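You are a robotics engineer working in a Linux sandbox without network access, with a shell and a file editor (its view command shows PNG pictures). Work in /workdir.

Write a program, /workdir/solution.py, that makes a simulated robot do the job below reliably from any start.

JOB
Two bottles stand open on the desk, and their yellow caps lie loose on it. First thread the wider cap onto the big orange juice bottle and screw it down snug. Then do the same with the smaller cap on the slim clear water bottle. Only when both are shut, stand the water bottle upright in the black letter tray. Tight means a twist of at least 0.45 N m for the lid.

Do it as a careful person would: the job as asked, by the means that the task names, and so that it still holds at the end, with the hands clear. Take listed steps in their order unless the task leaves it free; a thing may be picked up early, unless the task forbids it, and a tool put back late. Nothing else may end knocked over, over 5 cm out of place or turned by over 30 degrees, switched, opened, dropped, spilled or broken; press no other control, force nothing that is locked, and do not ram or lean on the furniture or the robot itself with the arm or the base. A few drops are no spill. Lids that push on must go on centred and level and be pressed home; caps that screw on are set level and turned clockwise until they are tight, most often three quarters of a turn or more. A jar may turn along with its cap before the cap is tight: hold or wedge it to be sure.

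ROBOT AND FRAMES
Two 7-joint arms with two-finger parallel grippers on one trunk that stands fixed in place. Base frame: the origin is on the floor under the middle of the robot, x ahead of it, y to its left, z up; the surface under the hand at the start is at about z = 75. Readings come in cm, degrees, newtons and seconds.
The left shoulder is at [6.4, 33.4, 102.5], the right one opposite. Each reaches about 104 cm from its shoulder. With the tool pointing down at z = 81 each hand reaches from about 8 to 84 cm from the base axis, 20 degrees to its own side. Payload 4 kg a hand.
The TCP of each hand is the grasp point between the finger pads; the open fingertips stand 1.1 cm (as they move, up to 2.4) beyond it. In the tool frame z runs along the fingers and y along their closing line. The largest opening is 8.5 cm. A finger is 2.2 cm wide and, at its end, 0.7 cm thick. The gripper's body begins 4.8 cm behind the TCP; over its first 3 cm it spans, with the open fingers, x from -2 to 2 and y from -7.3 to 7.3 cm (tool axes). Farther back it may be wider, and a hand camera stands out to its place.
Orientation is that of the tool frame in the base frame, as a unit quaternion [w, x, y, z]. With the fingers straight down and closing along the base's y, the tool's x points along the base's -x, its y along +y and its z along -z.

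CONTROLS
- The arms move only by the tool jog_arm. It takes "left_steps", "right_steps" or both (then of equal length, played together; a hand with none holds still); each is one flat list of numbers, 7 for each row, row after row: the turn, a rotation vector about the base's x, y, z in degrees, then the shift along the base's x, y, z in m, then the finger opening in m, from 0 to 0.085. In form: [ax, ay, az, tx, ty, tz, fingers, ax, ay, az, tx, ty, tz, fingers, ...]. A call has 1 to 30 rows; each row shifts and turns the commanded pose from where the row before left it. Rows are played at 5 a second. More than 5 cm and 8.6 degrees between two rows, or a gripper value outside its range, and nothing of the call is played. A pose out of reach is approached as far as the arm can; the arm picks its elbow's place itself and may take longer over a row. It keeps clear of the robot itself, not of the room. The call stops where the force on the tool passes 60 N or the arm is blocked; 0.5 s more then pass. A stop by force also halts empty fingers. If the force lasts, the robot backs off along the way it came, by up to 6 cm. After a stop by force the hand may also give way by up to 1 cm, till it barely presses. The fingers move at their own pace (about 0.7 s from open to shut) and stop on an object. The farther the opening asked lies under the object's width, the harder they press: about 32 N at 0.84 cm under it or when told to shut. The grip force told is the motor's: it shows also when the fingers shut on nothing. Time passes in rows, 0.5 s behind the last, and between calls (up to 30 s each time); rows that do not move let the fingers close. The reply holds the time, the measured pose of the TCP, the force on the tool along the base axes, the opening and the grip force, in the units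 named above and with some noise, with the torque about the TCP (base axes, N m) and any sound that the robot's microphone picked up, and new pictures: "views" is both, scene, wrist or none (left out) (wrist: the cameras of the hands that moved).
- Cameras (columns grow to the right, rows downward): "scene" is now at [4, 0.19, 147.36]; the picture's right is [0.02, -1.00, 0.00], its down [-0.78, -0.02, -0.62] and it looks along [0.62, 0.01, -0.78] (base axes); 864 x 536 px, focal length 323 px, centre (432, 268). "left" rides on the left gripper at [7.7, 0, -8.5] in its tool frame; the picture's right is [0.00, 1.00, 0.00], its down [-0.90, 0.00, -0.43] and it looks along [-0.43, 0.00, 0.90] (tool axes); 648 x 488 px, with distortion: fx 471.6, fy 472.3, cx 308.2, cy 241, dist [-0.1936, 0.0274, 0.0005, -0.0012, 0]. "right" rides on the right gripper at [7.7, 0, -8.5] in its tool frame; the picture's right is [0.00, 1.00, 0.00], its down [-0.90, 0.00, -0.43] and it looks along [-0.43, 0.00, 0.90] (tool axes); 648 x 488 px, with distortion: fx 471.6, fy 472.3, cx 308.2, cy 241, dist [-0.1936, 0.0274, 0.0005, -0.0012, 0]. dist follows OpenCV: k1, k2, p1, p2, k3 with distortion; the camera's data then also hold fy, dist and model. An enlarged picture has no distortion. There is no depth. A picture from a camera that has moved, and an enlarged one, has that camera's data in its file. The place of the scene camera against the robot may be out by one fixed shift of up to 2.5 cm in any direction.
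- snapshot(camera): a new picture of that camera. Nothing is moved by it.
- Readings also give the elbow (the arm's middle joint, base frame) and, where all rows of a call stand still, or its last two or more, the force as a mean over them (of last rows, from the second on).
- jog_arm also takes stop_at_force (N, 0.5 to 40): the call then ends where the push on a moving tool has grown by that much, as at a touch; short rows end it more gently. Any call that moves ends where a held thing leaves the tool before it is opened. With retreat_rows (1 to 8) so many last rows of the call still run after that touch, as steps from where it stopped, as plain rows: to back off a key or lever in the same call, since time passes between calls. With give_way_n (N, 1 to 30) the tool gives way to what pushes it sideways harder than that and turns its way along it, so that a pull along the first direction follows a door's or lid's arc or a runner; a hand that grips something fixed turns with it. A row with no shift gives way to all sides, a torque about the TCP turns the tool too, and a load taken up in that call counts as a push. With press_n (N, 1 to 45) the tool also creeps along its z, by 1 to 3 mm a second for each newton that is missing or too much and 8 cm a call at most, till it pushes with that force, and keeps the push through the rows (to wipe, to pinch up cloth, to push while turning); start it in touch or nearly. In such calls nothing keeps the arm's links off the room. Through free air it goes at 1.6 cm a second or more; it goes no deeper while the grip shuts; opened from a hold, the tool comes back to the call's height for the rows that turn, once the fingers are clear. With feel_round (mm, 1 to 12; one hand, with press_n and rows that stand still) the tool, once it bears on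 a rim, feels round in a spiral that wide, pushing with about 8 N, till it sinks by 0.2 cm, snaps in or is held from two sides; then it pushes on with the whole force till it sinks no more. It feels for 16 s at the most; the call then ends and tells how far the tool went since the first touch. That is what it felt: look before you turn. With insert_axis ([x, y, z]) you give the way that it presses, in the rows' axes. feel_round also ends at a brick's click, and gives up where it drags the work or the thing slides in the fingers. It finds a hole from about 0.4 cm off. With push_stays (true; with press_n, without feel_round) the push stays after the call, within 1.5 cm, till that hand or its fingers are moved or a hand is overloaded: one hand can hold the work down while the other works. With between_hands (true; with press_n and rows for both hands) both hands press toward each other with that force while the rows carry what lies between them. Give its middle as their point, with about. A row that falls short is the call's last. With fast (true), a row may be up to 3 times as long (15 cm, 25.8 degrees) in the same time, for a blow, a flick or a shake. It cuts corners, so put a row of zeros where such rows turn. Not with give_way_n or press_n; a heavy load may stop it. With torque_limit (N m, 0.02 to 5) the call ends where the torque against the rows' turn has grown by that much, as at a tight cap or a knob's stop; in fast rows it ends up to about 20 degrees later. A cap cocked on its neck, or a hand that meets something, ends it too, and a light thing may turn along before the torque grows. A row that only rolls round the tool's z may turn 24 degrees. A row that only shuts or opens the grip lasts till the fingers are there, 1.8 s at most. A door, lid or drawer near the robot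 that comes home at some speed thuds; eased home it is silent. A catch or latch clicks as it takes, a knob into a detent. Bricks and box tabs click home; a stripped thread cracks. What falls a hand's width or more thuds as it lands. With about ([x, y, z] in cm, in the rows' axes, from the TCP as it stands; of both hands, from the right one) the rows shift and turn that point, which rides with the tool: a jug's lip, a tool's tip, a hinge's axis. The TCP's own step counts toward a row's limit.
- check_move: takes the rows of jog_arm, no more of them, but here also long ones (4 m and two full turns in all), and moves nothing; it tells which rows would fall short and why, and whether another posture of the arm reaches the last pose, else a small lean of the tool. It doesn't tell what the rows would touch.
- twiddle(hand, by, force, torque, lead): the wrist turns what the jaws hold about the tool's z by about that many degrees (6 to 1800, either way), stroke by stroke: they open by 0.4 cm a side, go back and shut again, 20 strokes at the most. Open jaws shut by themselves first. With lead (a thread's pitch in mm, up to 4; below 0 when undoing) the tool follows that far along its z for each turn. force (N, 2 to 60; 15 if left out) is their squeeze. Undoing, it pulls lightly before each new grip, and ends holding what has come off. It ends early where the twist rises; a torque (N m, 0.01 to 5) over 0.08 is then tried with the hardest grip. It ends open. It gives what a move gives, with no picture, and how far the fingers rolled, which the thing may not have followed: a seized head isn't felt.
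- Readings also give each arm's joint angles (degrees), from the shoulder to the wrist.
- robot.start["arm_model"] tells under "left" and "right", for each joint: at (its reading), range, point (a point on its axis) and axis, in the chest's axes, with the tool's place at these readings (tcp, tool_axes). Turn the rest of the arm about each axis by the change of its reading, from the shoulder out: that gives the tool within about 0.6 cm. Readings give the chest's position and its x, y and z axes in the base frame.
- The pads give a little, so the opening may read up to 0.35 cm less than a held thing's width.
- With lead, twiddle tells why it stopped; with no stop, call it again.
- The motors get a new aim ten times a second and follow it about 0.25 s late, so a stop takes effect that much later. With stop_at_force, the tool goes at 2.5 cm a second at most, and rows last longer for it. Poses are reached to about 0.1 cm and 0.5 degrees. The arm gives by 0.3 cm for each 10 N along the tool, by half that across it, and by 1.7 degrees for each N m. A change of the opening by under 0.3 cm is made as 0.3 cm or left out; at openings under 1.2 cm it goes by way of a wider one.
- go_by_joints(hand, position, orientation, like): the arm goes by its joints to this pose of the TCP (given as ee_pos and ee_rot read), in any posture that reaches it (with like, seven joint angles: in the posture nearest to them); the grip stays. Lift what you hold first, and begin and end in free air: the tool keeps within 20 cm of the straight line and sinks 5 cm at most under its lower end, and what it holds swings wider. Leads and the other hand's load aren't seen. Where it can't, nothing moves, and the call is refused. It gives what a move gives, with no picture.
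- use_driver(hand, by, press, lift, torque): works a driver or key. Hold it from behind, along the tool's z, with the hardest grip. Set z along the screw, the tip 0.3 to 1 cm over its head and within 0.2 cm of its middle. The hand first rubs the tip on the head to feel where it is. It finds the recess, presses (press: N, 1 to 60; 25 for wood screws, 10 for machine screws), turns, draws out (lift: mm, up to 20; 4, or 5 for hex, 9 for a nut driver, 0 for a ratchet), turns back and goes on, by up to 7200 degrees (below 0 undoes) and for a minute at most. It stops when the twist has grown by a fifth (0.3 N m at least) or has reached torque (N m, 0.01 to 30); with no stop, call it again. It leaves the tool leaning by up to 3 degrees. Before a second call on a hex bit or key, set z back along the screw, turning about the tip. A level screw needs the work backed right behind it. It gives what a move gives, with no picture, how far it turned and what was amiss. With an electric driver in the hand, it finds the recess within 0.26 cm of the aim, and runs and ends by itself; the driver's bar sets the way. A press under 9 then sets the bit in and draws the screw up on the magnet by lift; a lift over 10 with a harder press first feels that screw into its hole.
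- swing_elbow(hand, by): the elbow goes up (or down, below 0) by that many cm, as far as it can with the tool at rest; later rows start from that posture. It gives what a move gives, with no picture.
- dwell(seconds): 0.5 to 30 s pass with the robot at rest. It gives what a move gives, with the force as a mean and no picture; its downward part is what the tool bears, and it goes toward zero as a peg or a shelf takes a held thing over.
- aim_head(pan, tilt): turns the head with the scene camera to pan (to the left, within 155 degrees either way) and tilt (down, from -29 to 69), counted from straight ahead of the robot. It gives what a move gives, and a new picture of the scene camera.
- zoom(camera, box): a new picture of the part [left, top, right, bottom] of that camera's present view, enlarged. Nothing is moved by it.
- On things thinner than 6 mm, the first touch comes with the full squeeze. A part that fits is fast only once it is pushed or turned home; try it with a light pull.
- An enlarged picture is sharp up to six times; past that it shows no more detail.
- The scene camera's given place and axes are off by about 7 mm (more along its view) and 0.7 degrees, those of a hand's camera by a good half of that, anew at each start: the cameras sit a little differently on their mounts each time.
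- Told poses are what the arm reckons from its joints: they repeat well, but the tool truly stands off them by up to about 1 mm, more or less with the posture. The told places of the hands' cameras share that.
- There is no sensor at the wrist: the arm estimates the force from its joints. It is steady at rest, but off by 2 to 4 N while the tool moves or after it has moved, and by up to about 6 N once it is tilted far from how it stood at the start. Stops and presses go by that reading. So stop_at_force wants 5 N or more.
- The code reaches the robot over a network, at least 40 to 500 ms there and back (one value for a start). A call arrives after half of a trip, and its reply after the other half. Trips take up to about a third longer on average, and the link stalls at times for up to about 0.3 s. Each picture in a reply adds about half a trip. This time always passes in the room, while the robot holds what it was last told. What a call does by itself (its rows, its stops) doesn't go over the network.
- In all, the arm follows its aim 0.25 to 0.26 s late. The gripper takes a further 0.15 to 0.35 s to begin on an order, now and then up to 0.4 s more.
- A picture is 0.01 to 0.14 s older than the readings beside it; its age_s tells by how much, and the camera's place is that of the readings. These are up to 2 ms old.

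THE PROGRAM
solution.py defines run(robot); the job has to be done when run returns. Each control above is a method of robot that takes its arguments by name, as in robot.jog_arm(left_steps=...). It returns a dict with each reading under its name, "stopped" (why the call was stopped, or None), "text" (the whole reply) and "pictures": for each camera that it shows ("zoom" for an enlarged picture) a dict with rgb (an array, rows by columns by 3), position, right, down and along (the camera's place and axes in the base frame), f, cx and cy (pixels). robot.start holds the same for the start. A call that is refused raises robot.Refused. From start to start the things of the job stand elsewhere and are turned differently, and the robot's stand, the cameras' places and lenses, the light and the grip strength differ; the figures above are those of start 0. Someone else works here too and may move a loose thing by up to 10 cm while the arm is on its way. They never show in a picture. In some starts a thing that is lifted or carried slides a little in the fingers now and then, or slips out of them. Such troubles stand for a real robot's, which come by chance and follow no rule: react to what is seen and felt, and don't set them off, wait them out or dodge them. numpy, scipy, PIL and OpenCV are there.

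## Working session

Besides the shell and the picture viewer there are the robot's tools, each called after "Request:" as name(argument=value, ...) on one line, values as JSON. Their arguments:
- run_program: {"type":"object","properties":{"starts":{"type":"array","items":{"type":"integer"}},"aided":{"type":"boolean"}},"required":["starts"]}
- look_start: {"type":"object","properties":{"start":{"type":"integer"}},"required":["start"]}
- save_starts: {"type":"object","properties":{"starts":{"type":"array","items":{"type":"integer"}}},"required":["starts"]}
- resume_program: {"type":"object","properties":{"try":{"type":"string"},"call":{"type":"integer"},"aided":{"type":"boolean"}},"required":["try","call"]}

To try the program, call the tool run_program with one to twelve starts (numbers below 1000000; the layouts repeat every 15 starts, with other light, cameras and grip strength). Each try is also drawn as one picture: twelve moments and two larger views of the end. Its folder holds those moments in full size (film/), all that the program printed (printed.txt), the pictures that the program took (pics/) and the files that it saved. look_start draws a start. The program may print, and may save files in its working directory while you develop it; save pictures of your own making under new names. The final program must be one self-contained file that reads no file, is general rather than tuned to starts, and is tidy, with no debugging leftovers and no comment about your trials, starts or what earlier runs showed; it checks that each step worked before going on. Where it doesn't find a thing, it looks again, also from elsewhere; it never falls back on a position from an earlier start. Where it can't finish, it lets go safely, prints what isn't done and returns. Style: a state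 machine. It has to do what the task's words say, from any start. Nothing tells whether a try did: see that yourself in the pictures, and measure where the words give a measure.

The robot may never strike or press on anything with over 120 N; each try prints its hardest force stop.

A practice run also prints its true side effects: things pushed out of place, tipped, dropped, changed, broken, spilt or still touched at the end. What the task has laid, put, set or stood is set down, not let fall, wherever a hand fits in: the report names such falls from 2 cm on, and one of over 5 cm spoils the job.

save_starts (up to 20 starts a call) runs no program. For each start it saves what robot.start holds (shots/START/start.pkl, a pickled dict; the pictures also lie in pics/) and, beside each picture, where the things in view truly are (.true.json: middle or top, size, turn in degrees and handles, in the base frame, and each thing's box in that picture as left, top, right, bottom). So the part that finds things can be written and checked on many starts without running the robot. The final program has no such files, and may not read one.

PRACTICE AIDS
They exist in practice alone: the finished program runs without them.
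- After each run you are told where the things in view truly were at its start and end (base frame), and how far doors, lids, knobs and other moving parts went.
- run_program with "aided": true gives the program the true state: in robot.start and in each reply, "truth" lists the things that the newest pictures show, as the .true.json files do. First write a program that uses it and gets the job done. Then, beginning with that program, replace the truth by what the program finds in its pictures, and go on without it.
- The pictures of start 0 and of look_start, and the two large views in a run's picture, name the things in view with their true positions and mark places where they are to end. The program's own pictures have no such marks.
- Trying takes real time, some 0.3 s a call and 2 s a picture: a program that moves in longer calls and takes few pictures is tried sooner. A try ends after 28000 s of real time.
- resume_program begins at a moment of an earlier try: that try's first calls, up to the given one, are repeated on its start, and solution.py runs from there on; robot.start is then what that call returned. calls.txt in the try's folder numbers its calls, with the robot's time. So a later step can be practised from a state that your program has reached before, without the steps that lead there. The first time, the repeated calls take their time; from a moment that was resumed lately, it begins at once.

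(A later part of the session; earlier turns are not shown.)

```bash
cd /workdir && grep -n "" runs/044_start401/log.txt | grep -n "SLIDE" | head; awk '/seat_cap/{c++} c>=4' runs/044_start401/log.txt | head -60 | cut -c1-330
```

```text
271:271:>>> SLIDE -0.13
471:471:>>> SLIDE 0.25
>>> [777 s] seat_cap
#316 jog_arm {} t=778.6 right n=5 p=[37.63, -8.32, 103.48] g=3.16/30.3 F=[-0.9, -0.9, 0.3] Tz=-0.03 q=[25, 23, -28, 84, 18, 86, 44] (l [47.46, -2.83, 92.98] 3.8 Fz=24.0 Tz=-0.07)
      truth #316 lid3.2 [37.7, -8.7, 101.6] yaw 90.0 tilt 13
#317 jog_arm {} t=780.3 right n=3 p=[37.59, -8.32, 103.5] g=4.16/0.1 F=[-1.0, -0.8, 0.3] Tz=-0.02 q=[25, 23, -28, 84, 18, 86, 44] (l [47.46, -2.83, 92.98] 3.8 Fz=24.2 Tz=-0.08) || heard: thud
      truth #317 lid3.2 [38.4, -19.9, 75.6] yaw 94.0 tilt 0
#318 jog_arm {} t=782.2 right n=5 p=[37.66, -8.39, 103.45] g=4.16/0.0 F=[1.0, 0.9, 0.1] Tz=-0.1 q=[14, 16, -30, 92, 8, 74, 54] (l [47.46, -2.83, 92.98] 3.8 Fz=24.1 Tz=-0.16)
>>> seat_cap: TEST DROP
>>> [782 s] recover
#319 jog_arm {} t=784.1 right n=5 p=[37.71, -8.41, 111.01] g=4.16/0.0 F=[-0.6, -0.5, -0.9] Tz=-0.08 q=[14, 15, -31, 80, 7, 88, 56] (l [47.46, -2.83, 92.98] 3.8 Fz=23.9 Tz=-0.07)
#320 jog_arm {} t=786.2 right n=3 p=[37.72, -8.43, 110.99] g=8.52/0.1 F=[-1.4, 0.3, -1.0] Tz=-0.17 q=[14, 15, -31, 80, 7, 88, 56] (l [47.46, -2.83, 92.97] 3.8 Fz=24.1 Tz=-0.18)
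#321 jog_arm {'press_n': 4.8, 'insert_axis': [0, 0, -1]} t=789.5 left n=12 p=[47.38, -2.8, 93.01] g=3.8/29.4 F=[1.3, -5.3, 5.1] Tz=-0.17 q=[2, 52, -8, 106, -84, 73, -22] (r [37.75, -8.44, 110.98] 8.52 Fz=-1.1 Tz=-0.17)
#322 jog_arm {} t=791.6 left n=3 p=[47.29, -2.72, 92.94] g=8.52/0.1 F=[-1.2, -5.1, 1.4] Tz=-0.05 q=[2, 52, -8, 106, -84, 73, -23] (r [37.75, -8.44, 110.98] 8.52 Fz=-1.2 Tz=-0.17)
#323 jog_arm {} t=793.3 left n=4 p=[47.45, -2.76, 95.58] g=8.52/0.2 F=[1.1, -4.2, 3.3] Tz=-0.53 q=[2, 49, -8, 106, -83, 73, -26] (r [37.75, -8.44, 110.98] 8.52 Fz=-1.0 Tz=-0.17)
#324 jog_arm {} t=795.6 left n=7 p=[48.01, 4.24, 98.32] g=8.52/0.0 F=[-0.3, -5.1, -0.2] Tz=-0.2 q=[-5, 45, -5, 105, -75, 80, -30] (r [37.75, -8.43, 110.98] 8.52 Fz=-1.1 Tz=-0.17)
#325 jog_arm {} t=798.7 left n=11 p=[49.23, 14.15, 109.0] g=8.52/0.0 F=[-0.5, -6.2, 0.0] Tz=-0.28 q=[-15, 36, -2, 97, -67, 95, -45] (r [37.75, -8.43, 110.98] 8.52 Fz=-1.1 Tz=-0.17)
>>> [799 s] survey
#326 go_by_joints [17.0, 18.0, 88.0, 81.0, -18.0, 98.0, -157.0] t=805.5 left n=0 p=[30.03, 57.99, 115.99] g=8.52/0.1 F=[3.2, -2.6, -0.5] Tz=-0.26 q=[24, 15, 93, 83, -16, 98, -158] (r [37.74, -8.45, 110.98] 8.52 Fz=-0.1 Tz=-0.07)
#327 go_by_joints [17.0, 18.0, 88.0, 81.0, -18.0, 98.0, -157.0] t=817.2 right n=0 p=[30.02, -57.98, 116.0] g=8.52/0.1 F=[1.3, 0.5, -0.7] Tz=-0.07 q=[22, 15, 92, 82, -16, 98, -158] (l [30.01, 58.04, 115.98] 8.52 Fz=0.0 Tz=-0.06)
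#328 snapshot {'camera': 'scene'}
#329 zoom {'camera': 'scene', 'box': [530, 266, 830, 452]}
#330 zoom {'camera': 'scene', 'box': [326, 248, 626, 434]}
#331 zoom {'camera': 'scene', 'box': [132, 231, 432, 417]}
#332 zoom {'camera': 'scene', 'box': [528, 148, 758, 291]}
#333 zoom {'camera': 'scene', 'box': [366, 137, 596, 279]}
#334 zoom {'camera': 'scene', 'box': [212, 126, 442, 268]}
#335 go_by_joints [-8.0, 8.0, -0.0, 86.0, -0.0, 86.0, -141.0] t=827.4 right n=0 p=[43.03, -37.93, 111.02] g=8.52/0.0 F=[-1.3, -2.0, -0.7] Tz=-0.12 q=[-6, 8, 2, 86, 0, 86, -141] (l [30.0, 58.01, 115.99] 8.52 Fz=-1.5 Tz=-0.08)
#336 snapshot {'camera': 'right'}
#337 go_by_joints [17.0, -0.0, 0.0, 95.0, -0.0, 85.0, -141.0] t=830.4 right n=0 p=[35.64, -23.72, 110.97] g=8.52/0.1 F=[0.5, -0.4, 0.2] Tz=-0.06 q=[7, 0, -10, 95, 0, 85, -141] (l [30.0, 58.01, 115.99] 8.52 Fz=-1.8 Tz=-0.02)
#338 snapshot {'camera': 'right'}
#339 go_by_joints [33.0, 22.0, 0.0, 68.0, -0.0, 91.0, -142.0] t=833.6 right n=0 p=[45.54, -7.62, 111.02] g=8.52/0.0 F=[-0.4, -1.3, 0.5] Tz=-0.05 q=[33, 22, 1, 68, 0, 91, -142] (l [29.99, 58.01, 115.99] 8.52 Fz=-1.9 Tz=0.03)
#340 snapshot {'camera': 'right'}
>>> [834 s] choose [ 45.  -36.3] [47.3 -3.4] [ 37.9 -20.4]
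>>> [834 s] steady
#341 go_by_joints [36.0, 28.0, -0.0, 59.0, -0.0, 94.0, -90.0] t=839.0 right n=0 p=[47.25, -3.39, 111.07] g=8.52/0.1 F=[0.4, -0.7, -1.6] Tz=-0.14 q=[34, 28, -2, 58, 1, 94, -91] (l [30.0, 58.01, 115.99] 8.52 Fz=-1.9 Tz=-0.01)
#342 jog_arm {} t=840.9 right n=3 p=[47.25, -3.38, 111.03] g=5.32/0.1 F=[0.4, -0.7, -1.6] Tz=-0.14 q=[34, 28, -2, 58, 1, 94, -91] (l [30.0, 58.0, 115.99] 8.52 Fz=-1.8 Tz=-0.01)
#343 snapshot {'camera': 'right'}
#344 jog_arm {} t=843.5 right n=5 p=[47.62, -3.09, 103.48] g=5.32/0.0 F=[-0.8, 0.3, 0.0] Tz=0.14 q=[34, 29, -2, 70, 1, 81, -91] (l [30.0, 58.01, 115.99] 8.52 Fz=-1.8 Tz=-0.01)
#345 snapshot {'camera': 'right'}
#346 jog_arm {} t=848.2 right n=12 p=[47.63, -3.02, 103.43] g=5.32/0.1 F=[0.1, 1.1, 1.1] Tz=0.07 q=[5, 42, -66, 69, 38, 90, 62] (l [30.0, 58.01, 115.99] 8.52 Fz=-2.3 Tz=-0.02)
#347 snapshot {'camera': 'right'}
#348 go_by_joints [-13.0, 35.0, -0.0, 97.0, -68.0, 95.0, -44.0] t=855.5 left n=0 p=[49.06, 13.53, 108.98] g=8.52/0.1 F=[-0.1, -4.8, 0.7] Tz=-0.32 q=[-13, 35, 0, 98, -68, 96, -44] (r [47.63, -3.02, 103.44] 5.32 Fz=1.5 Tz=-0.02)
#349 jog_arm {} t=858.6 left n=11 p=[47.91, 4.13, 98.44] g=8.52/0.0 F=[0.4, -4.6, 1.8] Tz=-0.16 q=[-4, 45, -3, 106, -76, 81, -30] (r [47.63, -3.03, 103.44] 5.32 Fz=1.5 Tz=-0.02)
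#350 snapshot {'camera': 'right'}
#351 jog_arm {} t=861.5 left n=7 p=[47.24, -2.82, 95.51] g=8.52/0.0 F=[-0.7, -5.0, 1.8] Tz=-0.31 q=[3, 49, -7, 107, -84, 74, -26] (r [47.63, -3.03, 103.44] 5.32 Fz=1.5 Tz=-0.02)
#352 snapshot {'camera': 'right'}
#353 jog_arm {} t=863.9 left n=4 p=[47.31, -2.8, 92.9] g=8.52/0.0 F=[-0.5, -6.6, 2.4] Tz=-0.02 q=[3, 52, -7, 106, -84, 74, -23] (r [47.63, -3.03, 103.44] 5.32 Fz=1.5 Tz=-0.03)
#354 snapshot {'camera': 'right'}
#355 jog_arm {} t=866.7 left n=3 p=[47.31, -2.8, 92.92] g=4.4/0.0 F=[-0.6, -6.6, 2.4] Tz=-0.02 q=[3, 52, -7, 106, -84, 74, -23] (r [47.63, -3.02, 103.44] 5.32 Fz=1.5 Tz=-0.03)
#356 jog_arm {} t=868.8 left n=3 p=[47.34, -2.79, 92.95] g=3.84/17.6 F=[-0.6, -6.8, 2.3] Tz=0.0 q=[3, 52, -7, 106, -84, 74, -23] (r [47.63, -3.02, 103.44] 5.32 Fz=1.6 Tz=-0.03)
#357 jog_arm {} t=870.3 left n=3 p=[47.35, -2.79, 92.95] g=3.84/30.2 F=[-0.4, -6.8, 2.1] Tz=-0.01 q=[3, 52, -7, 106, -84, 74, -23] (r [47.63, -3.02, 103.44] 5.32 Fz=1.5 Tz=-0.03)
#358 jog_arm {'press_n': 22.1, 'insert_axis': [0, 0, -1], 'push_stays': True} t=873.6 left n=12 p=[47.43, -2.84, 92.93] g=3.84/30.5 F=[-0.2, -4.5, 22.5] Tz=-0.02 q=[3, 53, -7, 105, -84, 74, -23] (r [47.61, -3.02, 103.45] 5.32 Fz=1.5 Tz=-0.02)
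#359 snapshot {'camera': 'right'}
#360 jog_arm {} t=877.9 right n=12 p=[47.6, -3.06, 103.43] g=5.32/0.0 F=[-0.2, -0.4, 0.9] Tz=0.03 q=[72, 43, 76, 73, -41, 92, -59] (l [47.43, -2.85, 92.93] 3.84 Fz=22.6 Tz=-0.06)
#361 snapshot {'camera': 'right'}
>>> [878 s] fetch_cap
#362 jog_arm {} t=881.4 right n=10 p=[37.95, -20.39, 103.52] g=5.32/0.0 F=[0.1, 1.2, 0.1] Tz=0.01 q=[89, 24, 94, 104, -24, 79, -44] (l [47.43, -2.86, 92.93] 3.84 Fz=21.9 Tz=-0.1)
#363 snapshot {'camera': 'right'}
#364 jog_arm {} t=886.1 right n=12 p=[37.91, -20.37, 103.55] g=5.32/0.1 F=[-1.2, -1.9, -0.9] Tz=-0.05 q=[12, 6, -10, 102, 1, 72, 104] (l [47.44, -2.85, 92.93] 3.84 Fz=21.9 Tz=-0.08)
#365 snapshot {'camera': 'right'}
#366 jog_arm {} t=889.6 right n=7 p=[37.98, -20.39, 103.49] g=5.32/0.0 F=[0.3, -1.1, 1.0] Tz=0.0 q=[64, 7, 49, 104, -6, 72, 27] (l [47.44, -2.85, 92.93] 3.84 Fz=21.8 Tz=-0.08)
```

```bash
cd /workdir && sed -n 452,505p runs/044_start401/log.txt | cut -c1-300; ls runs/044_start401/pics | tail -150 | grep png | tr '\n' ' '
```

```text
#364 jog_arm {} t=886.1 right n=12 p=[37.91, -20.37, 103.55] g=5.32/0.1 F=[-1.2, -1.9, -0.9] Tz=-0.05 q=[12, 6, -10, 102, 1, 72, 104] (l [47.44, -2.85, 92.93] 3.84 Fz=21.9 Tz=-0.08)
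#365 snapshot {'camera': 'right'}
#366 jog_arm {} t=889.6 right n=7 p=[37.98, -20.39, 103.49] g=5.32/0.0 F=[0.3, -1.1, 1.0] Tz=0.0 q=[64, 7, 49, 104, -6, 72, 27] (l [47.44, -2.85, 92.93] 3.84 Fz=21.8 Tz=-0.08)
#367 jog_arm {} t=891.0 right n=3 p=[38.04, -19.9, 103.56] g=5.32/0.1 F=[0.1, -1.4, 0.3] Tz=-0.14 q=[65, 7, 49, 103, -6, 72, 26] (l [47.44, -2.85, 92.93] 3.84 Fz=21.9 Tz=-0.09)
#368 jog_arm {'stop_at_force': 15.0} t=900.4 right n=10 p=[38.13, -19.9, 83.48] g=5.32/0.0 F=[0.9, -1.0, 0.5] Tz=0.03 q=[51, 28, 39, 123, -29, 38, 48] (l [47.45, -2.85, 92.93] 3.84 Fz=22.1 Tz=-0.1)
#369 snapshot {'camera': 'right'}
#370 jog_arm {} t=902.7 right n=4 p=[38.1, -19.94, 80.39] g=5.32/0.1 F=[-1.4, 1.2, 2.2] Tz=0.02 q=[47, 32, 34, 125, -33, 33, 52] (l [47.45, -2.85, 92.93] 3.84 Fz=21.9 Tz=-0.08)
#371 jog_arm {} t=904.2 right n=3 p=[38.11, -19.92, 80.54] g=5.32/0.1 F=[-0.7, 0.6, 0.7] Tz=-0.05 q=[47, 32, 35, 125, -33, 33, 52] (l [47.45, -2.85, 92.93] 3.84 Fz=22.0 Tz=-0.08)
#372 jog_arm {'stop_at_force': 9.0} t=908.1 right n=15 p=[38.11, -19.9, 77.41] g=5.32/0.0 F=[-0.1, -1.3, -0.1] Tz=0.11 q=[43, 36, 29, 126, -38, 27, 56] (l [47.45, -2.85, 92.93] 3.84 Fz=21.9 Tz=-0.09)
#373 jog_arm {} t=910.3 right n=3 p=[38.1, -19.87, 77.42] g=3.12/30.8 F=[0.7, 0.3, 1.1] Tz=0.01 q=[43, 36, 29, 126, -38, 27, 56] (l [47.45, -2.85, 92.93] 3.84 Fz=22.0 Tz=-0.09)
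#374 snapshot {'camera': 'right'}
#375 jog_arm {} t=914.9 right n=16 p=[38.08, -19.91, 103.49] g=3.12/30.9 F=[0.2, 0.0, -0.7] Tz=0.07 q=[65, 8, 49, 103, -6, 72, 26] (l [47.45, -2.85, 92.93] 3.84 Fz=21.9 Tz=-0.1)
      truth #375 lid3.2 [38.3, -19.9, 101.7] yaw 95.0 tilt 0
>>> [915 s] seat_cap
#376 jog_arm {} t=918.4 right n=12 p=[47.13, -2.82, 103.44] g=3.12/30.6 F=[0.0, 0.2, 0.6] Tz=0.02 q=[61, 32, 44, 72, -22, 84, 21] (l [47.45, -2.84, 92.92] 3.84 Fz=21.8 Tz=-0.09)
      truth #376 lid3.2 [47.3, -2.8, 101.7] yaw 95.0 tilt 0
#377 jog_arm {} t=921.2 right n=8 p=[47.18, -2.88, 103.48] g=3.12/31.0 F=[0.2, -1.0, -0.1] Tz=-0.16 q=[12, 35, -45, 70, 24, 84, 95] (l [47.46, -2.84, 92.92] 3.84 Fz=21.9 Tz=-0.14)
      truth #377 lid3.2 [47.2, -2.8, 102.0] yaw -158.0 tilt 0
#378 snapshot {'camera': 'right'}
>>> SLIDE 0.25
#379 jog_arm {} t=923.8 right n=6 p=[47.04, -2.87, 99.86] g=3.12/30.7 F=[0.2, 0.1, 0.7] Tz=-0.01 q=[12, 36, -44, 75, 25, 79, 94] (l [47.46, -2.84, 92.92] 3.84 Fz=21.9 Tz=-0.14)
      truth #379 lid3.2 [47.1, -2.8, 98.7] yaw -159.0 tilt 1
#380 jog_arm {} t=925.4 right n=3 p=[47.13, -2.85, 99.89] g=3.12/30.6 F=[-0.4, 0.2, 0.3] Tz=0.09 q=[12, 36, -44, 75, 25, 79, 94] (l [47.46, -2.84, 92.92] 3.84 Fz=21.9 Tz=-0.14)
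#381 jog_arm {'stop_at_force': 7.0} t=928.4 right n=14 p=[47.19, -2.79, 98.08] g=3.12/30.8 F=[1.2, 0.0, 1.0] Tz=0.13 q=[12, 37, -44, 77, 25, 76, 93] (l [47.46, -2.84, 92.92] 3.84 Fz=22.3 Tz=-0.11) || stopped in row 11 (right hand): the force on the tool changed by as much as was asked; the commanded
      truth #381 lid3.2 [47.2, -2.7, 97.0] yaw -159.0 tilt 1
#382 jog_arm {'press_n': 8} t=930.5 right n=6 p=[47.18, -2.8, 98.08] g=3.12/30.8 F=[1.0, -0.3, 7.1] Tz=0.04 q=[12, 37, -44, 77, 25, 75, 93] (l [47.48, -2.84, 92.92] 3.84 Fz=21.6 Tz=-0.11)
#383 jog_arm {} t=933.0 right n=3 p=[47.14, -2.78, 98.1] g=4.4/0.1 F=[0.7, -0.8, 1.4] Tz=0.03 q=[12, 37, -44, 77, 25, 75, 93] (l [47.47, -2.83, 92.92] 3.84 Fz=21.7 Tz=-0.13)
      truth #383 lid3.2 [45.9, -2.6, 95.6] yaw -108.0 tilt 74
#384 jog_arm {} t=934.7 right n=4 p=[47.16, -2.9, 97.63] g=4.4/0.0 F=[0.7, -0.7, 0.4] Tz=0.03 q=[2, 49, -72, 77, 46, 85, 116] (l [47.47, -2.83, 92.92] 3.84 Fz=21.5 Tz=-0.13)
      truth #384 lid3.2 [45.8, -2.7, 95.5] yaw -103.0 tilt 76
#385 jog_arm {} t=936.2 right n=3 p=[47.12, -2.84, 98.02] g=4.4/0.1 F=[-0.1, -1.2, -1.2] Tz=-0.13 q=[2, 48, -72, 77, 46, 86, 116] (l [47.47, -2.83, 92.92] 3.84 Fz=21.5 Tz=-0.13)
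#386 jog_arm {} t=938.2 right n=5 p=[47.09, -2.84, 98.05] g=4.4/0.0 F=[0.6, -0.2, 0.1] Tz=-0.07 q=[3, 48, -71, 77, 45, 85, 113] (l [47.47, -2.84, 92.92] 3.84 Fz=21.5 Tz=-0.13)
#387 jog_arm {} t=940.0 right n=5 p=[47.11, -2.85, 98.06] g=4.4/0.1 F=[-0.3, -0.5, -1.4] Tz=-0.07 q=[3, 48, -70, 77, 44, 85, 111] (l [47.47, -2.84, 92.92] 3.84 Fz=21.4 Tz=-0.13)
#388 jog_arm {} t=941.9 right n=5 p=[47.12, -2.79, 98.04] g=4.4/0.0 F=[-0.8, -0.6, 0.4] Tz=0.02 q=[3, 47, -70, 77, 44, 85, 108] (l [47.47, -2.84, 92.92] 3.84 Fz=21.4 Tz=-0.13)
#389 jog_arm {} t=944.0 right n=3 p=[47.12, -2.8, 98.06] g=2.92/30.3 F=[-0.5, -0.3, 3.0] Tz=-0.02 q=[3, 47, -70, 77, 44, 85, 108] (l [47.48, -2.83, 92.92] 3.84 Fz=21.2 Tz=-0.15)
>>> [944 s] screw_down
#390 jog_arm {'press_n': 8, 'torque_limit': 0.3} t=947.6 right n=7 p=[47.1, -2.68, 98.22] g=2.8/30.9 F=[-0.8, 0.1, 6.9] Tz=0.04 q=[7, 41, -56, 77, 34, 79, 59] (l [47.45, -2.86, 92.91] 3.84 Fz=21.4 Tz=-0.22)
      truth #390 lid3.2 [46.5, -1.4, 95.5] yaw -156.0 tilt 77
#391 jog_arm {'press_n': 8, 'torque_limit': 0.3} t=949.0 right n=7 p=[47.15, -2.72, 98.38] g=2.52/31.0 F=[2.2, -1.0, 3.1] Tz=0.01 q=[8, 40, -54, 76, 32, 79, 54] (l [47.38, -2.88, 92.91] 3.84 Fz=20.9 Tz=-0.11) || stopped in row 3 (right hand): the torque grew by the amount asked; the commanded pose i
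      truth #391 lid3.2 [46.6, -1.3, 95.3] yaw -158.0 tilt 82
#392 jog_arm {'press_n': 8} t=950.9 right n=5 p=[47.18, -2.68, 98.35] g=2.56/30.7 F=[1.0, -0.9, 8.8] Tz=0.37 q=[8, 40, -53, 77, 32, 78, 52] (l [47.43, -2.87, 92.9] 3.84 Fz=20.9 Tz=-0.36)
>>> [951 s] tighten
#393 jog_arm {} t=953.4 right n=3 p=[47.15, -2.68, 98.37] g=4.32/0.0 F=[-0.5, 0.2, -0.3] Tz=0.05 q=[8, 40, -53, 77, 32, 78, 52] (l [47.45, -2.82, 92.89] 3.88 Fz=21.9 Tz=-0.1)
      truth #393 lid3.2 [47.9, 1.8, 85.9] yaw -116.0 tilt 84
#394 jog_arm {} t=955.9 right n=6 p=[47.06, -2.7, 97.86] g=4.32/0.0 F=[0.8, -0.5, 0.2] Tz=0.01 q=[2, 52, -78, 77, 50, 88, 116] (l [47.45, -2.83, 92.89] 3.88 Fz=22.3 Tz=-0.09) || heard: thud
      truth #394 lid3.2 [54.7, -5.9, 76.6] yaw -67.0 tilt 90
#395 jog_arm {} t=957.4 right n=3 p=[47.15, -2.93, 98.06] g=4.32/0.1 F=[0.4, -0.4, -0.6] Tz=0.03 q=[2, 52, -78, 76, 50, 89, 116] (l [47.45, -2.83, 92.89] 3.88 Fz=22.2 Tz=-0.11)
      truth #395 lid3.2 [57.4, -12.4, 76.6] yaw -67.0 tilt 90
#396 jog_arm {} t=959.3 right n=5 p=[47.16, -2.92, 98.04] g=4.32/0.1 F=[-0.5, 0.6, 0.1] Tz=-0.07 q=[2, 51, -77, 76, 50, 89, 114] (l [47.45, -2.83, 92.89] 3.88 Fz=21.9 Tz=0.1)
      truth #396 lid3.2 [57.5, -12.6, 76.6] yaw -67.0 tilt 90
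#397 jog_arm {} t=961.2 right n=5 p=[47.1, -2.89, 98.07] g=4.32/0.0 F=[0.0, 0.1, -0.5] Tz=-0.01 q=[2, 51, -76, 76, 49, 88, 111] (l [47.45, -2.83, 92.89] 3.88 Fz=22.2 Tz=-0.13)
#398 jog_arm {} t=963.0 right n=5 p=[47.12, -2.89, 98.06] g=4.32/0.0 F=[-0.3, -0.3, -0.1] Tz=-0.07 q=[2, 51, -76, 76, 48, 88, 108] (l [47.45, -2.83, 92.89] 3.84 Fz=22.1 Tz=0.04)
#399 jog_arm {} t=964.9 right n=3 p=[47.16, -2.89, 98.11] g=2.52/30.6 F=[-0.1, 1.4, 2.0] Tz=0.0 q=[2, 50, -76, 76, 48, 88, 108] (l [47.43, -2.87, 92.9] 3.84 Fz=22.4 Tz=-0.06)
>>> tighten: the fingers missed the small cap
464_zoom.png 466_right.png 468_right.png 470_right.png 472_right.png 474_right.png 476_right.png 479_left.png 481_left.png 484_right.png 487_right.png 489_scene.png 490_zoom.png 491_zoom.png 492_zoom.png 493_zoom.png 494_zoom.png 495_zoom.png 497_right.png 499_right.png 501_right.png 503_right.png 505_right.png 508_left.png 510_left.png 513_right.png 515_right.png 517_scene.png 518_zoom.png 519_zoom.png 520_zoom.png 521_zoom.png 522_zoom.png 523_zoom.png 525_right.png 527_right.png 529_right.png 531_right.png 533_right.png 536_left.png 538_left.png 541_right.png 544_right.png 546_scene.png 547_zoom.png 548_zoom.png 549_zoom.png 550_zoom.png 551_zoom.png 552_zoom.png 554_right.png 556_right.png 558_right.png 560_right.png 562_right.png 565_left.png 567_left.png 570_right.png 572_right.png 574_scene.png 575_zoom.png 576_zoom.png 577_zoom.png 578_zoom.png 579_zoom.png 580_zoom.png 582_right.png 584_right.png 586_right.png 588_right.png 590_right.png 593_left.png 595_left.png 598_right.png 600_right.png 
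```

```bash
cd /workdir && for s in 406 409; do grep -n ">>>" runs/044_start$s/log.txt | cut -c1-120 | tr '\n' ';' | sed 's/>>> //g'; echo; echo; done
```

```text
6:[0 s] survey;24:[27 s] choose [ 26.7 -19.8] [48.4  6.3] [ 36.4 -28.4] [34.2 -4.9];25:[27 s] steady;47:[77 s] fetch_cap;65:[112 s] seat_cap;71:seat_cap: TEST DROP;72:[116 s] recover;80:[131 s] survey;96:[158 s] choose [ 26.9 -20.3] [48.8  5.7] [ 33.2 -30.6] [34.8 -5.7];97:[158 s] lay_out_cap;117:[203 s] choose [ 26.9 -20.3] [48.8  5.7] [ 39. -36.] [34.8 -5.7];118:[203 s] turn_cap_over;139:[247 s] survey;156:[267 s] choose [ 27.1 -20.5] [48.8  5.6] [ 37.7 -35. ] [34.8 -5.7];157:[267 s] turn_cap_over;180:[310 s] survey;197:[335 s] choose [ 27.1 -20.5] [48.8  5.6] [ 36.6 -37.2] [34.8 -5.7];198:[335 s] steady;220:[372 s] fetch_cap;237:[406 s] seat_cap;252:[423 s] screw_down;264:[437 s] tighten;281:The wide cap is on the juice bottle, tightened with 0.72 N m.;282:[462 s] let_go;293:[481 s] choose [ 27.5 -20.1] [48.8  5.6] [34.8 -5.7];294:[481 s] steady;317:[530 s] fetch_cap;332:[560 s] seat_cap;338:seat_cap: TEST DROP;339:[565 s] recover;347:[580 s] survey;361:[606 s] choose [ 27.2 -20.8] [48.8  5.7] [47.6  0.5];362:[606 s] lay_out_cap;385:[650 s] choose [ 27.2 -20.8] [48.8  5.7] [48. -9.];386:[650 s] steady;409:[688 s] fetch_cap;426:[720 s] seat_cap;432:SLIDE 0.25;447:[744 s] screw_down;453:[750 s] tighten;476:[779 s] screw_down;480:[782 s] tighten;505:[810 s] screw_down;511:[816 s] tighten;537:The small cap is on the water bottle, tightened with 0.73 N m.;538:[846 s] let_go;553:[866 s] choose [ 27.2 -20.8] [49.1  6.1];554:[866 s] stow;586:[918 s] survey;600:[940 s] choose [ 26.8 -20.1] [36.8 34.7];601:[940 s] finish;603:Both bottles are shut, and the water bottle stands in the tray.;

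6:[0 s] survey;20:[18 s] choose [ 44.8 -41.9] [35.8  2.9] [ 41.9 -29.3] [40.3 -5.2];21:[18 s] lay_out_cap;43:[74 s] choose [ 44.8 -41.9] [35.8  2.9] [ 36. -21.] [40.3 -5.2];44:[74 s] steady;67:[131 s] fetch_cap;84:[164 s] seat_cap;90:seat_cap: TEST DROP;91:[169 s] recover;99:[183 s] survey;115:[204 s] choose [ 45.  -42.2] [35.7  2.9] [ 53.1 -17.7] [40.3 -5.1];116:[204 s] turn_cap_over;140:[247 s] survey;155:[263 s] choose [ 45.  -42.2] [35.7  2.9] [ 53.5 -18.5] [40.3 -5.1];156:[263 s] turn_cap_over;180:[305 s] survey;195:[320 s] choose [ 45.  -42.2] [35.7  2.9] [ 53.  -18.4] [40.3 -5.2];196:[320 s] steady;218:[368 s] fetch_cap;233:[398 s] seat_cap;236:seat_cap: stopped in row 8 (right hand): the held thing left the tool; the commanded pose is now the measured on;237:[400 s] recover;246:[416 s] survey;262:[447 s] choose [ 45.8 -42.1] [35.9  3.2] [ 43.5 -25.7] [40.5 -4.9];263:[447 s] lay_out_cap;285:[501 s] choose [ 45.8 -42.1] [35.9  3.2] [ 36. -24.] [40.5 -4.9];286:[501 s] steady;309:[542 s] fetch_cap;324:[573 s] seat_cap;336:[584 s] screw_down;348:[597 s] tighten;363:The wide cap is on the juice bottle, tightened with 0.57 N m.;364:[620 s] let_go;376:[639 s] choose [ 45.8 -42.3] [35.9  3.2] [40.5 -4.9];377:[639 s] lay_out_cap;398:[686 s] choose [ 45.8 -42.3] [35.9  3.2] [45. -9.];399:[686 s] steady;422:[731 s] fetch_cap;436:[759 s] seat_cap;442:seat_cap: TEST DROP;443:[763 s] recover;452:[778 s] survey;468:[807 s] choose [ 46.  -42.4] [36.   3.2] [41.4 -6.7];469:[807 s] steady;493:[845 s] fetch_cap;508:[875 s] seat_cap;514:SLIDE 0.55;531:[906 s] screw_down;535:[910 s] tighten;559:[938 s] screw_down;570:[947 s] tighten;603:The small cap is on the water bottle, tightened with 0.65 N m.;604:[1000 s] let_go;619:[1019 s] choose [ 46.  -42.4] [36.   2.9];620:[1019 s] stow;651:[1070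 s] survey;665:[1090 s] choose [ 45.6 -42.3] [57.7 21.6];666:[1090 s] finish;668:Both bottles are shut, and the water bottle stands in the tray.;
```

```bash
cd /workdir && sed -n 422,540p runs/044_start406/log.txt | cut -c1-215 | sed 's/(l .*//' | sed 's/q=\[.*,/q7=/'
```

```text
      truth #342 lid3.2 [48.3, -7.8, 75.7] yaw 83.0 tilt 0
#343 snapshot {'camera': 'right'}
#344 jog_arm {} t=719.6 right n=16 p=[48.46, -7.88, 103.5] g=3.17/43.6 F=[-0.2, -1.4, -1.1] Tz=0.05 q7= -2] 
      truth #344 lid3.2 [48.4, -7.8, 101.9] yaw 81.0 tilt 1
>>> [720 s] seat_cap
#345 jog_arm {} t=722.2 right n=10 p=[49.09, 6.06, 103.45] g=3.17/43.9 F=[-0.6, -1.8, 0.4] Tz=0.14 q7= -14] 
      truth #345 lid3.2 [49.0, 6.1, 101.9] yaw 81.0 tilt 1
#346 jog_arm {} t=725.5 right n=10 p=[49.17, 6.05, 103.44] g=3.17/43.5 F=[-0.5, -0.2, -0.3] Tz=-0.07 q7= 103] 
      truth #346 lid3.2 [49.1, 6.1, 101.8] yaw -135.0 tilt 0
#347 snapshot {'camera': 'right'}
>>> SLIDE 0.25
#348 jog_arm {} t=727.5 right n=6 p=[49.02, 6.13, 99.93] g=3.17/43.7 F=[-0.9, 1.6, -0.1] Tz=0.04 q7= 101] 
      truth #348 lid3.2 [48.9, 6.2, 98.3] yaw -135.0 tilt 0
#349 jog_arm {} t=728.7 right n=3 p=[49.11, 6.08, 99.88] g=3.17/43.7 F=[-0.3, 1.2, -0.7] Tz=0.01 q7= 101] 
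#350 jog_arm {'stop_at_force': 7.0} t=731.2 right n=14 p=[49.14, 6.01, 97.9] g=3.17/44.1 F=[-1.6, -0.9, -1.9] Tz=0.17 q7= 101] 
      truth #350 water [49.1, 6.1, 85.7] yaw 19.0 tilt 0
      truth #350 lid3.2 [49.1, 6.1, 96.3] yaw -135.0 tilt 0
#351 jog_arm {'press_n': 8} t=733.1 right n=6 p=[49.13, 6.06, 97.9] g=3.17/43.8 F=[-2.8, -2.2, 7.4] Tz=-0.12 q7= 100] 
#352 jog_arm {} t=735.1 right n=3 p=[49.18, 6.1, 97.93] g=4.32/0.1 F=[-2.8, -0.7, 0.3] Tz=-0.23 q7= 100] 
#353 jog_arm {} t=736.6 right n=4 p=[49.1, 6.09, 97.48] g=4.32/0.0 F=[0.2, -0.4, 1.3] Tz=-0.03 q7= 127] 
#354 jog_arm {} t=737.8 right n=3 p=[49.1, 6.13, 98.0] g=4.32/0.1 F=[0.2, 0.0, 1.6] Tz=0.01 q7= 127] 
#355 jog_arm {} t=739.5 right n=5 p=[49.13, 6.12, 97.98] g=4.32/0.1 F=[-0.4, -0.7, 0.7] Tz=-0.11 q7= 124] 
#356 jog_arm {} t=741.1 right n=5 p=[49.07, 6.12, 98.05] g=4.32/0.0 F=[0.0, -1.3, 1.3] Tz=-0.02 q7= 122] 
#357 jog_arm {} t=742.7 right n=5 p=[49.07, 6.15, 98.0] g=4.32/0.1 F=[0.5, -1.3, -0.5] Tz=0.04 q7= 119] 
#358 jog_arm {} t=744.4 right n=3 p=[49.09, 6.08, 98.03] g=3.17/44.4 F=[0.0, -4.6, 0.9] Tz=0.0 q7= 119] 
>>> [744 s] screw_down
#359 jog_arm {'press_n': 8, 'torque_limit': 0.3} t=746.9 right n=7 p=[49.11, 6.09, 97.96] g=3.17/44.0 F=[-0.5, -2.5, 5.1] Tz=-0.14 q7= 68] 
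      truth #359 lid3.2 [49.1, 6.1, 96.3] yaw 170.0 tilt 0
#360 jog_arm {'press_n': 8, 'torque_limit': 0.3} t=748.8 right n=7 p=[49.13, 6.1, 97.93] g=3.17/43.6 F=[2.4, -0.4, 0.5] Tz=-0.09 q7= 47] 
      truth #360 lid3.2 [49.1, 6.1, 96.2] yaw 146.0 tilt 0
#361 jog_arm {'press_n': 8} t=750.4 right n=5 p=[49.13, 6.1, 97.92] g=3.17/43.5 F=[1.7, -3.2, 8.8] Tz=0.12 q7= 44] 
>>> [750 s] tighten
#362 jog_arm {} t=752.4 right n=3 p=[49.1, 6.11, 97.94] g=4.32/0.0 F=[1.1, -1.5, 1.6] Tz=0.03 q7= 44] 
#363 jog_arm {} t=754.8 right n=7 p=[49.11, 6.08, 97.45] g=4.32/0.1 F=[-0.8, 0.4, 1.4] Tz=0.03 q7= 119] 
#364 jog_arm {} t=756.1 right n=3 p=[49.09, 6.09, 97.98] g=4.32/0.1 F=[-1.9, -0.6, 0.7] Tz=-0.13 q7= 119] 
#365 jog_arm {} t=757.7 right n=5 p=[49.15, 6.18, 98.01] g=4.32/0.1 F=[-2.0, -0.1, 0.4] Tz=-0.05 q7= 116] 
#366 jog_arm {} t=759.3 right n=5 p=[49.08, 6.14, 97.99] g=4.32/0.1 F=[-0.2, 0.3, 2.1] Tz=0.14 q7= 113] 
#367 jog_arm {} t=760.9 right n=5 p=[49.09, 6.15, 98.03] g=4.32/0.2 F=[0.1, 0.6, 2.3] Tz=0.04 q7= 111] 
#368 jog_arm {} t=762.5 right n=3 p=[49.13, 6.04, 98.02] g=3.17/44.2 F=[0.7, -0.8, 2.1] Tz=-0.07 q7= 111] 
#369 jog_arm {'press_n': 10} t=764.2 right n=5 p=[49.12, 6.05, 98.01] g=3.17/44.0 F=[0.5, -3.9, 9.1] Tz=0.03 q7= 108] 
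      truth #369 lid3.2 [49.1, 6.1, 96.2] yaw 140.0 tilt 0
#370 jog_arm {'press_n': 10} t=765.8 right n=5 p=[49.12, 6.05, 98.01] g=3.17/43.2 F=[0.8, -3.7, 10.9] Tz=-0.01 q7= 105] 
#371 jog_arm {'press_n': 10} t=767.4 right n=5 p=[49.12, 6.06, 98.01] g=3.17/43.8 F=[0.1, -4.0, 10.8] Tz=-0.06 q7= 102] 
      truth #371 lid3.2 [49.1, 6.1, 96.2] yaw 134.0 tilt 0
#372 jog_arm {'press_n': 10} t=769.1 right n=5 p=[49.11, 6.06, 98.0] g=3.17/44.0 F=[1.2, -3.1, 10.7] Tz=0.13 q7= 100] 
#373 jog_arm {'press_n': 10} t=770.7 right n=5 p=[49.11, 6.07, 98.0] g=3.17/43.6 F=[0.7, -3.5, 10.5] Tz=0.16 q7= 97] 
      truth #373 lid3.2 [49.1, 6.1, 96.2] yaw 128.0 tilt 0
#374 jog_arm {'press_n': 10} t=772.4 right n=5 p=[49.12, 6.07, 98.0] g=3.17/43.8 F=[-0.1, -3.2, 9.3] Tz=0.04 q7= 94] 
#375 jog_arm {'press_n': 10} t=774.0 right n=5 p=[49.11, 6.08, 97.99] g=3.17/43.9 F=[0.4, -3.0, 11.2] Tz=-0.09 q7= 92] 
      truth #375 lid3.2 [49.1, 6.1, 96.2] yaw 122.0 tilt 0
#376 jog_arm {'press_n': 10} t=775.6 right n=5 p=[49.12, 6.08, 97.99] g=3.17/43.7 F=[-0.1, -2.3, 10.0] Tz=0.05 q7= 89] 
#377 jog_arm {'press_n': 10} t=777.2 right n=5 p=[49.11, 6.09, 97.99] g=3.17/43.8 F=[-0.4, -3.6, 9.7] Tz=0.14 q7= 86] 
      truth #377 lid3.2 [49.1, 6.1, 96.2] yaw 116.0 tilt 0
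#378 jog_arm {'press_n': 10} t=778.9 right n=5 p=[49.11, 6.11, 97.96] g=3.17/43.4 F=[-1.1, -3.9, 10.4] Tz=-0.13 q7= 83] 
>>> [779 s] screw_down
#379 jog_arm {'press_n': 8, 'torque_limit': 0.3} t=780.3 right n=7 p=[49.1, 6.11, 97.94] g=3.17/43.6 F=[1.0, -0.7, -1.5] Tz=0.02 q7= 66] 
      truth #379 lid3.2 [49.1, 6.1, 96.2] yaw 94.0 tilt 0
#380 jog_arm {'press_n': 8} t=781.9 right n=5 p=[49.1, 6.11, 97.94] g=3.17/43.8 F=[-0.2, -2.5, 8.5] Tz=0.25 q7= 64] 
>>> [782 s] tighten
#381 jog_arm {} t=783.9 right n=3 p=[49.07, 6.12, 97.97] g=4.32/0.0 F=[-0.6, -0.1, -1.3] Tz=0.04 q7= 64] 
#382 jog_arm {} t=786.0 right n=6 p=[49.1, 6.08, 97.28] g=4.32/0.1 F=[-0.9, -0.5, 2.1] Tz=0.04 q7= 124] 
#383 jog_arm {} t=787.2 right n=3 p=[49.03, 6.15, 98.05] g=4.37/0.1 F=[-0.7, -2.1, -0.4] Tz=0.13 q7= 125] 
#384 jog_arm {} t=788.9 right n=5 p=[49.07, 6.16, 98.06] g=4.37/0.0 F=[-0.6, -0.8, -0.4] Tz=-0.06 q7= 122] 
#385 jog_arm {} t=790.5 right n=5 p=[49.09, 6.09, 98.02] g=4.32/0.1 F=[-2.2, -1.7, -0.3] Tz=-0.04 q7= 119] 
#386 jog_arm {} t=792.1 right n=5 p=[49.1, 6.1, 97.94] g=4.32/0.1 F=[-1.2, -0.7, 1.5] Tz=0.13 q7= 116] 
#387 jog_arm {} t=793.7 right n=3 p=[49.1, 6.12, 97.99] g=3.17/43.7 F=[-3.0, -1.5, 2.6] Tz=0.22 q7= 116] 
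#388 jog_arm {'press_n': 10} t=795.4 right n=5 p=[49.1, 6.11, 97.99] g=3.17/43.7 F=[-1.9, -0.5, 9.9] Tz=-0.05 q7= 113] 
      truth #388 lid3.2 [49.1, 6.1, 96.2] yaw 89.0 tilt 0
#389 jog_arm {'press_n': 10} t=797.0 right n=5 p=[49.1, 6.11, 97.99] g=3.17/43.8 F=[-2.7, -1.9, 10.3] Tz=0.03 q7= 111] 
#390 jog_arm {'press_n': 10} t=798.6 right n=5 p=[49.1, 6.12, 97.98] g=3.17/44.4 F=[-2.0, -1.4, 9.1] Tz=-0.08 q7= 108] 
      truth #390 lid3.2 [49.1, 6.2, 96.2] yaw 82.0 tilt 0
#391 jog_arm {'press_n': 10} t=800.2 right n=5 p=[49.11, 6.13, 97.98] g=3.17/43.8 F=[-1.7, -0.7, 10.7] Tz=-0.01 q7= 105] 
#392 jog_arm {'press_n': 10} t=801.9 right n=5 p=[49.1, 6.14, 97.98] g=3.17/43.9 F=[-3.7, -1.0, 9.6] Tz=-0.05 q7= 102] 
      truth #392 lid3.2 [49.1, 6.2, 96.2] yaw 76.0 tilt 0
#393 jog_arm {'press_n': 10} t=803.5 right n=5 p=[49.11, 6.15, 97.98] g=3.17/43.9 F=[-2.6, -1.1, 9.7] Tz=-0.14 q7= 99] 
#394 jog_arm {'press_n': 10} t=805.1 right n=5 p=[49.11, 6.14, 97.98] g=3.17/43.3 F=[-2.2, -1.8, 9.5] Tz=0.06 q7= 97] 
      truth #394 lid3.2 [49.1, 6.2, 96.1] yaw 71.0 tilt 0
#395 jog_arm {'press_n': 10} t=806.8 right n=5 p=[49.11, 6.14, 97.98] g=3.17/44.0 F=[-2.2, -2.1, 9.9] Tz=-0.05 q7= 94] 
      truth #395 water [49.1, 6.2, 85.7] yaw 15.0 tilt 0
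      truth #395 lid3.2 [49.1, 6.2, 96.1] yaw 67.0 tilt 0
#396 jog_arm {'press_n': 10} t=808.4 right n=5 p=[49.12, 6.15, 97.98] g=3.17/43.3 F=[-2.7, -2.1, 9.9] Tz=0.15 q7= 91] 
#397 jog_arm {'press_n': 10} t=810.1 right n=5 p=[49.12, 6.16, 97.97] g=3.17/43.4 F=[-1.7, -1.9, 9.6] Tz=0.07 q7= 89] 
      truth #397 lid3.2 [49.1, 6.2, 96.1] yaw 62.0 tilt 0
>>> [810 s] screw_down
#398 jog_arm {'press_n': 8, 'torque_limit': 0.3} t=812.1 right n=7 p=[49.13, 6.19, 97.91] g=3.17/43.8 F=[-2.7, -0.7, 9.5] Tz=0.09 q7= 38] 
      truth #398 lid3.2 [49.1, 6.2, 96.1] yaw 5.0 tilt 0
#399 jog_arm {'press_n': 8, 'torque_limit': 0.3} t=814.5 right n=7 p=[49.15, 6.17, 97.84] g=3.17/43.6 F=[-0.3, 0.3, 0.7] Tz=0.03 q7= -12] 
      truth #399 lid3.2 [49.1, 6.2, 96.0] yaw -49.0 tilt 0
#400 jog_arm {'press_n': 8} t=816.1 right n=5 p=[49.15, 6.18, 97.84] g=3.17/43.8 F=[0.2, -0.3, 7.5] Tz=0.39 q7= -14] 
>>> [816 s] tighten
#401 jog_arm {} t=818.2 right n=3 p=[49.12, 6.18, 97.87] g=4.32/0.2 F=[0.2, 0.3, -0.6] Tz=-0.15 q7= -14] 
#402 jog_arm {} t=821.5 right n=10 p=[49.17, 6.17, 97.28] g=4.32/0.1 F=[-0.5, -0.4, 2.4] Tz=0.1 q7= 115] 
#403 jog_arm {} t=822.8 right n=3 p=[49.08, 6.1, 98.03] g=4.32/0.0 F=[0.4, -0.2, 1.3] Tz=0.11 q7= 115] 
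#404 jog_arm {} t=824.4 right n=5 p=[49.1, 6.13, 98.08] g=4.32/0.0 F=[0.4, 0.5, 0.1] Tz=0.09 q7= 112] 
#405 jog_arm {} t=826.0 right n=5 p=[49.1, 6.13, 98.04] g=4.32/0.0 F=[-0.1, 0.4, 0.5] Tz=0.06 q7= 110] 
#406 jog_arm {} t=827.7 right n=5 p=[49.07, 6.06, 98.02] g=4.32/0.0 F=[-0.2, 0.3, -0.1] Tz=0.1 q7= 107] 
#407 jog_arm {} t=829.3 right n=3 p=[49.15, 6.16, 98.14] g=3.12/43.8 F=[2.7, 0.4, 1.9] Tz=-0.1 q7= 107] 
#408 jog_arm {'press_n': 10} t=831.0 right n=5 p=[49.16, 6.15, 98.14] g=3.12/43.5 F=[1.5, -1.2, 10.0] Tz=0.26 q7= 105] 
      truth #408 lid3.2 [49.1, 6.2, 96.0] yaw -53.0 tilt 0
#409 jog_arm {'press_n': 10} t=832.6 right n=5 p=[49.15, 6.14, 98.14] g=3.12/44.2 F=[1.0, -0.7, 10.1] Tz=0.31 q7= 102] 
#410 jog_arm {'press_n': 10} t=834.2 right n=5 p=[49.14, 6.13, 98.14] g=3.12/43.8 F=[0.4, -0.1, 9.7] Tz=0.5 q7= 99] 
      truth #410 lid3.2 [49.1, 6.2, 96.0] yaw -59.0 tilt 0
#411 jog_arm {'press_n': 10} t=835.9 right n=5 p=[49.13, 6.13, 98.13] g=3.12/44.5 F=[1.0, -0.6, 11.2] Tz=0.48 q7= 96] 
#412 jog_arm {'press_n': 10} t=837.5 right n=5 p=[49.14, 6.11, 98.13] g=3.12/43.4 F=[1.4, -1.3, 10.8] Tz=0.33 q7= 94] 
      truth #412 lid3.2 [49.1, 6.1, 96.0] yaw -65.0 tilt 0
#413 jog_arm {'press_n': 10} t=839.1 right n=5 p=[49.09, 6.04, 98.12] g=3.12/44.1 F=[2.0, -2.3, 9.8] Tz=0.89 q7= 91] 
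      truth #413 water [49.1, 6.1, 85.7] yaw 11.0 tilt 0
#414 jog_arm {'press_n': 10} t=840.7 right n=5 p=[49.06, 6.01, 98.12] g=3.12/43.7 F=[-0.5, -3.3, 9.8] Tz=0.69 q7= 89] 
      truth #414 lid3.2 [49.0, 6.0, 96.0] yaw -70.0 tilt 0
#415 jog_arm {'press_n': 10} t=842.3 right n=5 p=[48.97, 6.02, 98.12] g=3.12/43.7 F=[-1.0, -3.3, 10.6] Tz=0.56 q7= 86] 
      truth #415 water [48.9, 6.0, 85.7] yaw 5.0 tilt 0
#416 jog_arm {'press_n': 10} t=844.0 right n=5 p=[48.97, 6.07, 98.11] g=3.12/43.7 F=[-0.6, -1.9, 9.7] Tz=0.66 q7= 84] 
      truth #416 lid3.2 [48.9, 6.1, 96.0] yaw -76.0 tilt 0
#417 jog_arm {'press_n': 10} t=845.6 right n=5 p=[48.96, 6.14, 98.1] g=3.12/43.8 F=[-1.7, -2.3, 10.2] Tz=0.81 q7= 81] 
      truth #417 water [48.9, 6.2, 85.6] yaw 0.0 tilt 0
>>> The small cap is on the water bottle, tightened with 0.73 N m.
>>> [846 s] let_go
#418 jog_arm {} t=848.0 right n=3 p=[48.93, 6.14, 98.14] g=5.33/0.1 F=[0.2, -1.7, -0.3] Tz=0.1 q7= 82] 
#419 jog_arm {} t=849.7 right n=5 p=[49.06, 6.07, 102.95] g=5.33/0.0 F=[0.1, -0.9, 0.6] Tz=-0.02 q7= 83] 
```

```bash
cd /workdir && grep -h "feel_round" runs/*/log.txt | sed 's/.*|| //' | sed 's/[0-9.-]\+/N/g' | sort | uniq -c | sort -rn | head -20; cat dev/seats.py
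```

```text
    126 the right tool went since the first touch: [N, N, N] | stopped in row N (right hand): it sank and bears again, or is held from two sides; the commanded pose is now the measured one
      5 the right tool went since the first touch: [N, N, N]
import sys,glob,re
import numpy as np
n=0
for f in sorted(sum((glob.glob(f'/workdir/runs/{a}*/log.txt') for a in sys.argv[1:]),[])):
    L=open(f).read().split('\n'); pos={}; state=''; t0=0
    for i,l in enumerate(L):
        m=re.match(r'\s+truth #\d+ (\S+) \[(.*?)\] yaw (\S+) tilt (\S+)',l)
        if m: pos[m[1]]=np.array(eval(m[2]))
        if l.startswith('>>> ['):
            state=l.split()[3]; n+=state=='seat_cap'
        m=re.match(r'#(\d+) jog_arm (.*?) t=(\S+) right n=(\d+) p=\[(.*?)\] g=(\S+)/',l)
        if m and state=='seat_cap':
            p=np.array(eval(m[5]))
            if 'feel_round' in m[2]:
                k='lid4.1' if float(m[6])>3.6 else 'lid3.2'; b='orang' if k=='lid4.1' else 'water'
                print(f.split('/')[3],m[1],k,m[6],'dt %.0f'%(float(m[3])-t0),'moved',(p-p0).round(2),'cap-tcp',(pos[k]-p0).round(2)[:2] if k in pos else '',l.split('||')[-1][:110] if '||' in l else '', 'FAIL' if any('sit on the neck' in x for x in L[i:i+4]) else '')
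            t0=float(m[3]); p0=p
print(n)
```

```bash
cd /workdir && python3 dev/seats.py 0 | cut -c1-170 | awk '{print}' | python3 -c "
import sys,re
for l in sys.stdin:
    m=re.search(r'moved \[(.*?)\]',l)
    if m and abs(float(m[1].split()[2]))<0.4: print(l,end='')
"
```

```text
028_start33 277 lid3.2 3.12 dt 17 moved [ 0.16  0.53 -0.01] cap-tcp [ 0.08 -0.03]  the right tool went since the first touch: [0.18, 0.52, 0.0] FAIL
028_start33 347 lid3.2 3.12 dt 17 moved [-0.49  0.29 -0.01] cap-tcp [ 0.02 -0.11]  the right tool went since the first touch: [-0.49, 0.27, 0.0] FAIL
028_start33 414 lid3.2 3.12 dt 17 moved [-0.49  0.19 -0.04] cap-tcp [-0.1   0.07]  the right tool went since the first touch: [-0.48, 0.23, -0.02] FAIL
043_start325 151 lid3.2 3.08 dt 17 moved [-0.5   0.31  0.  ] cap-tcp [ 0.12 -0.01]  the right tool went since the first touch: [-0.47, 0.32, 0.0] FAIL
```

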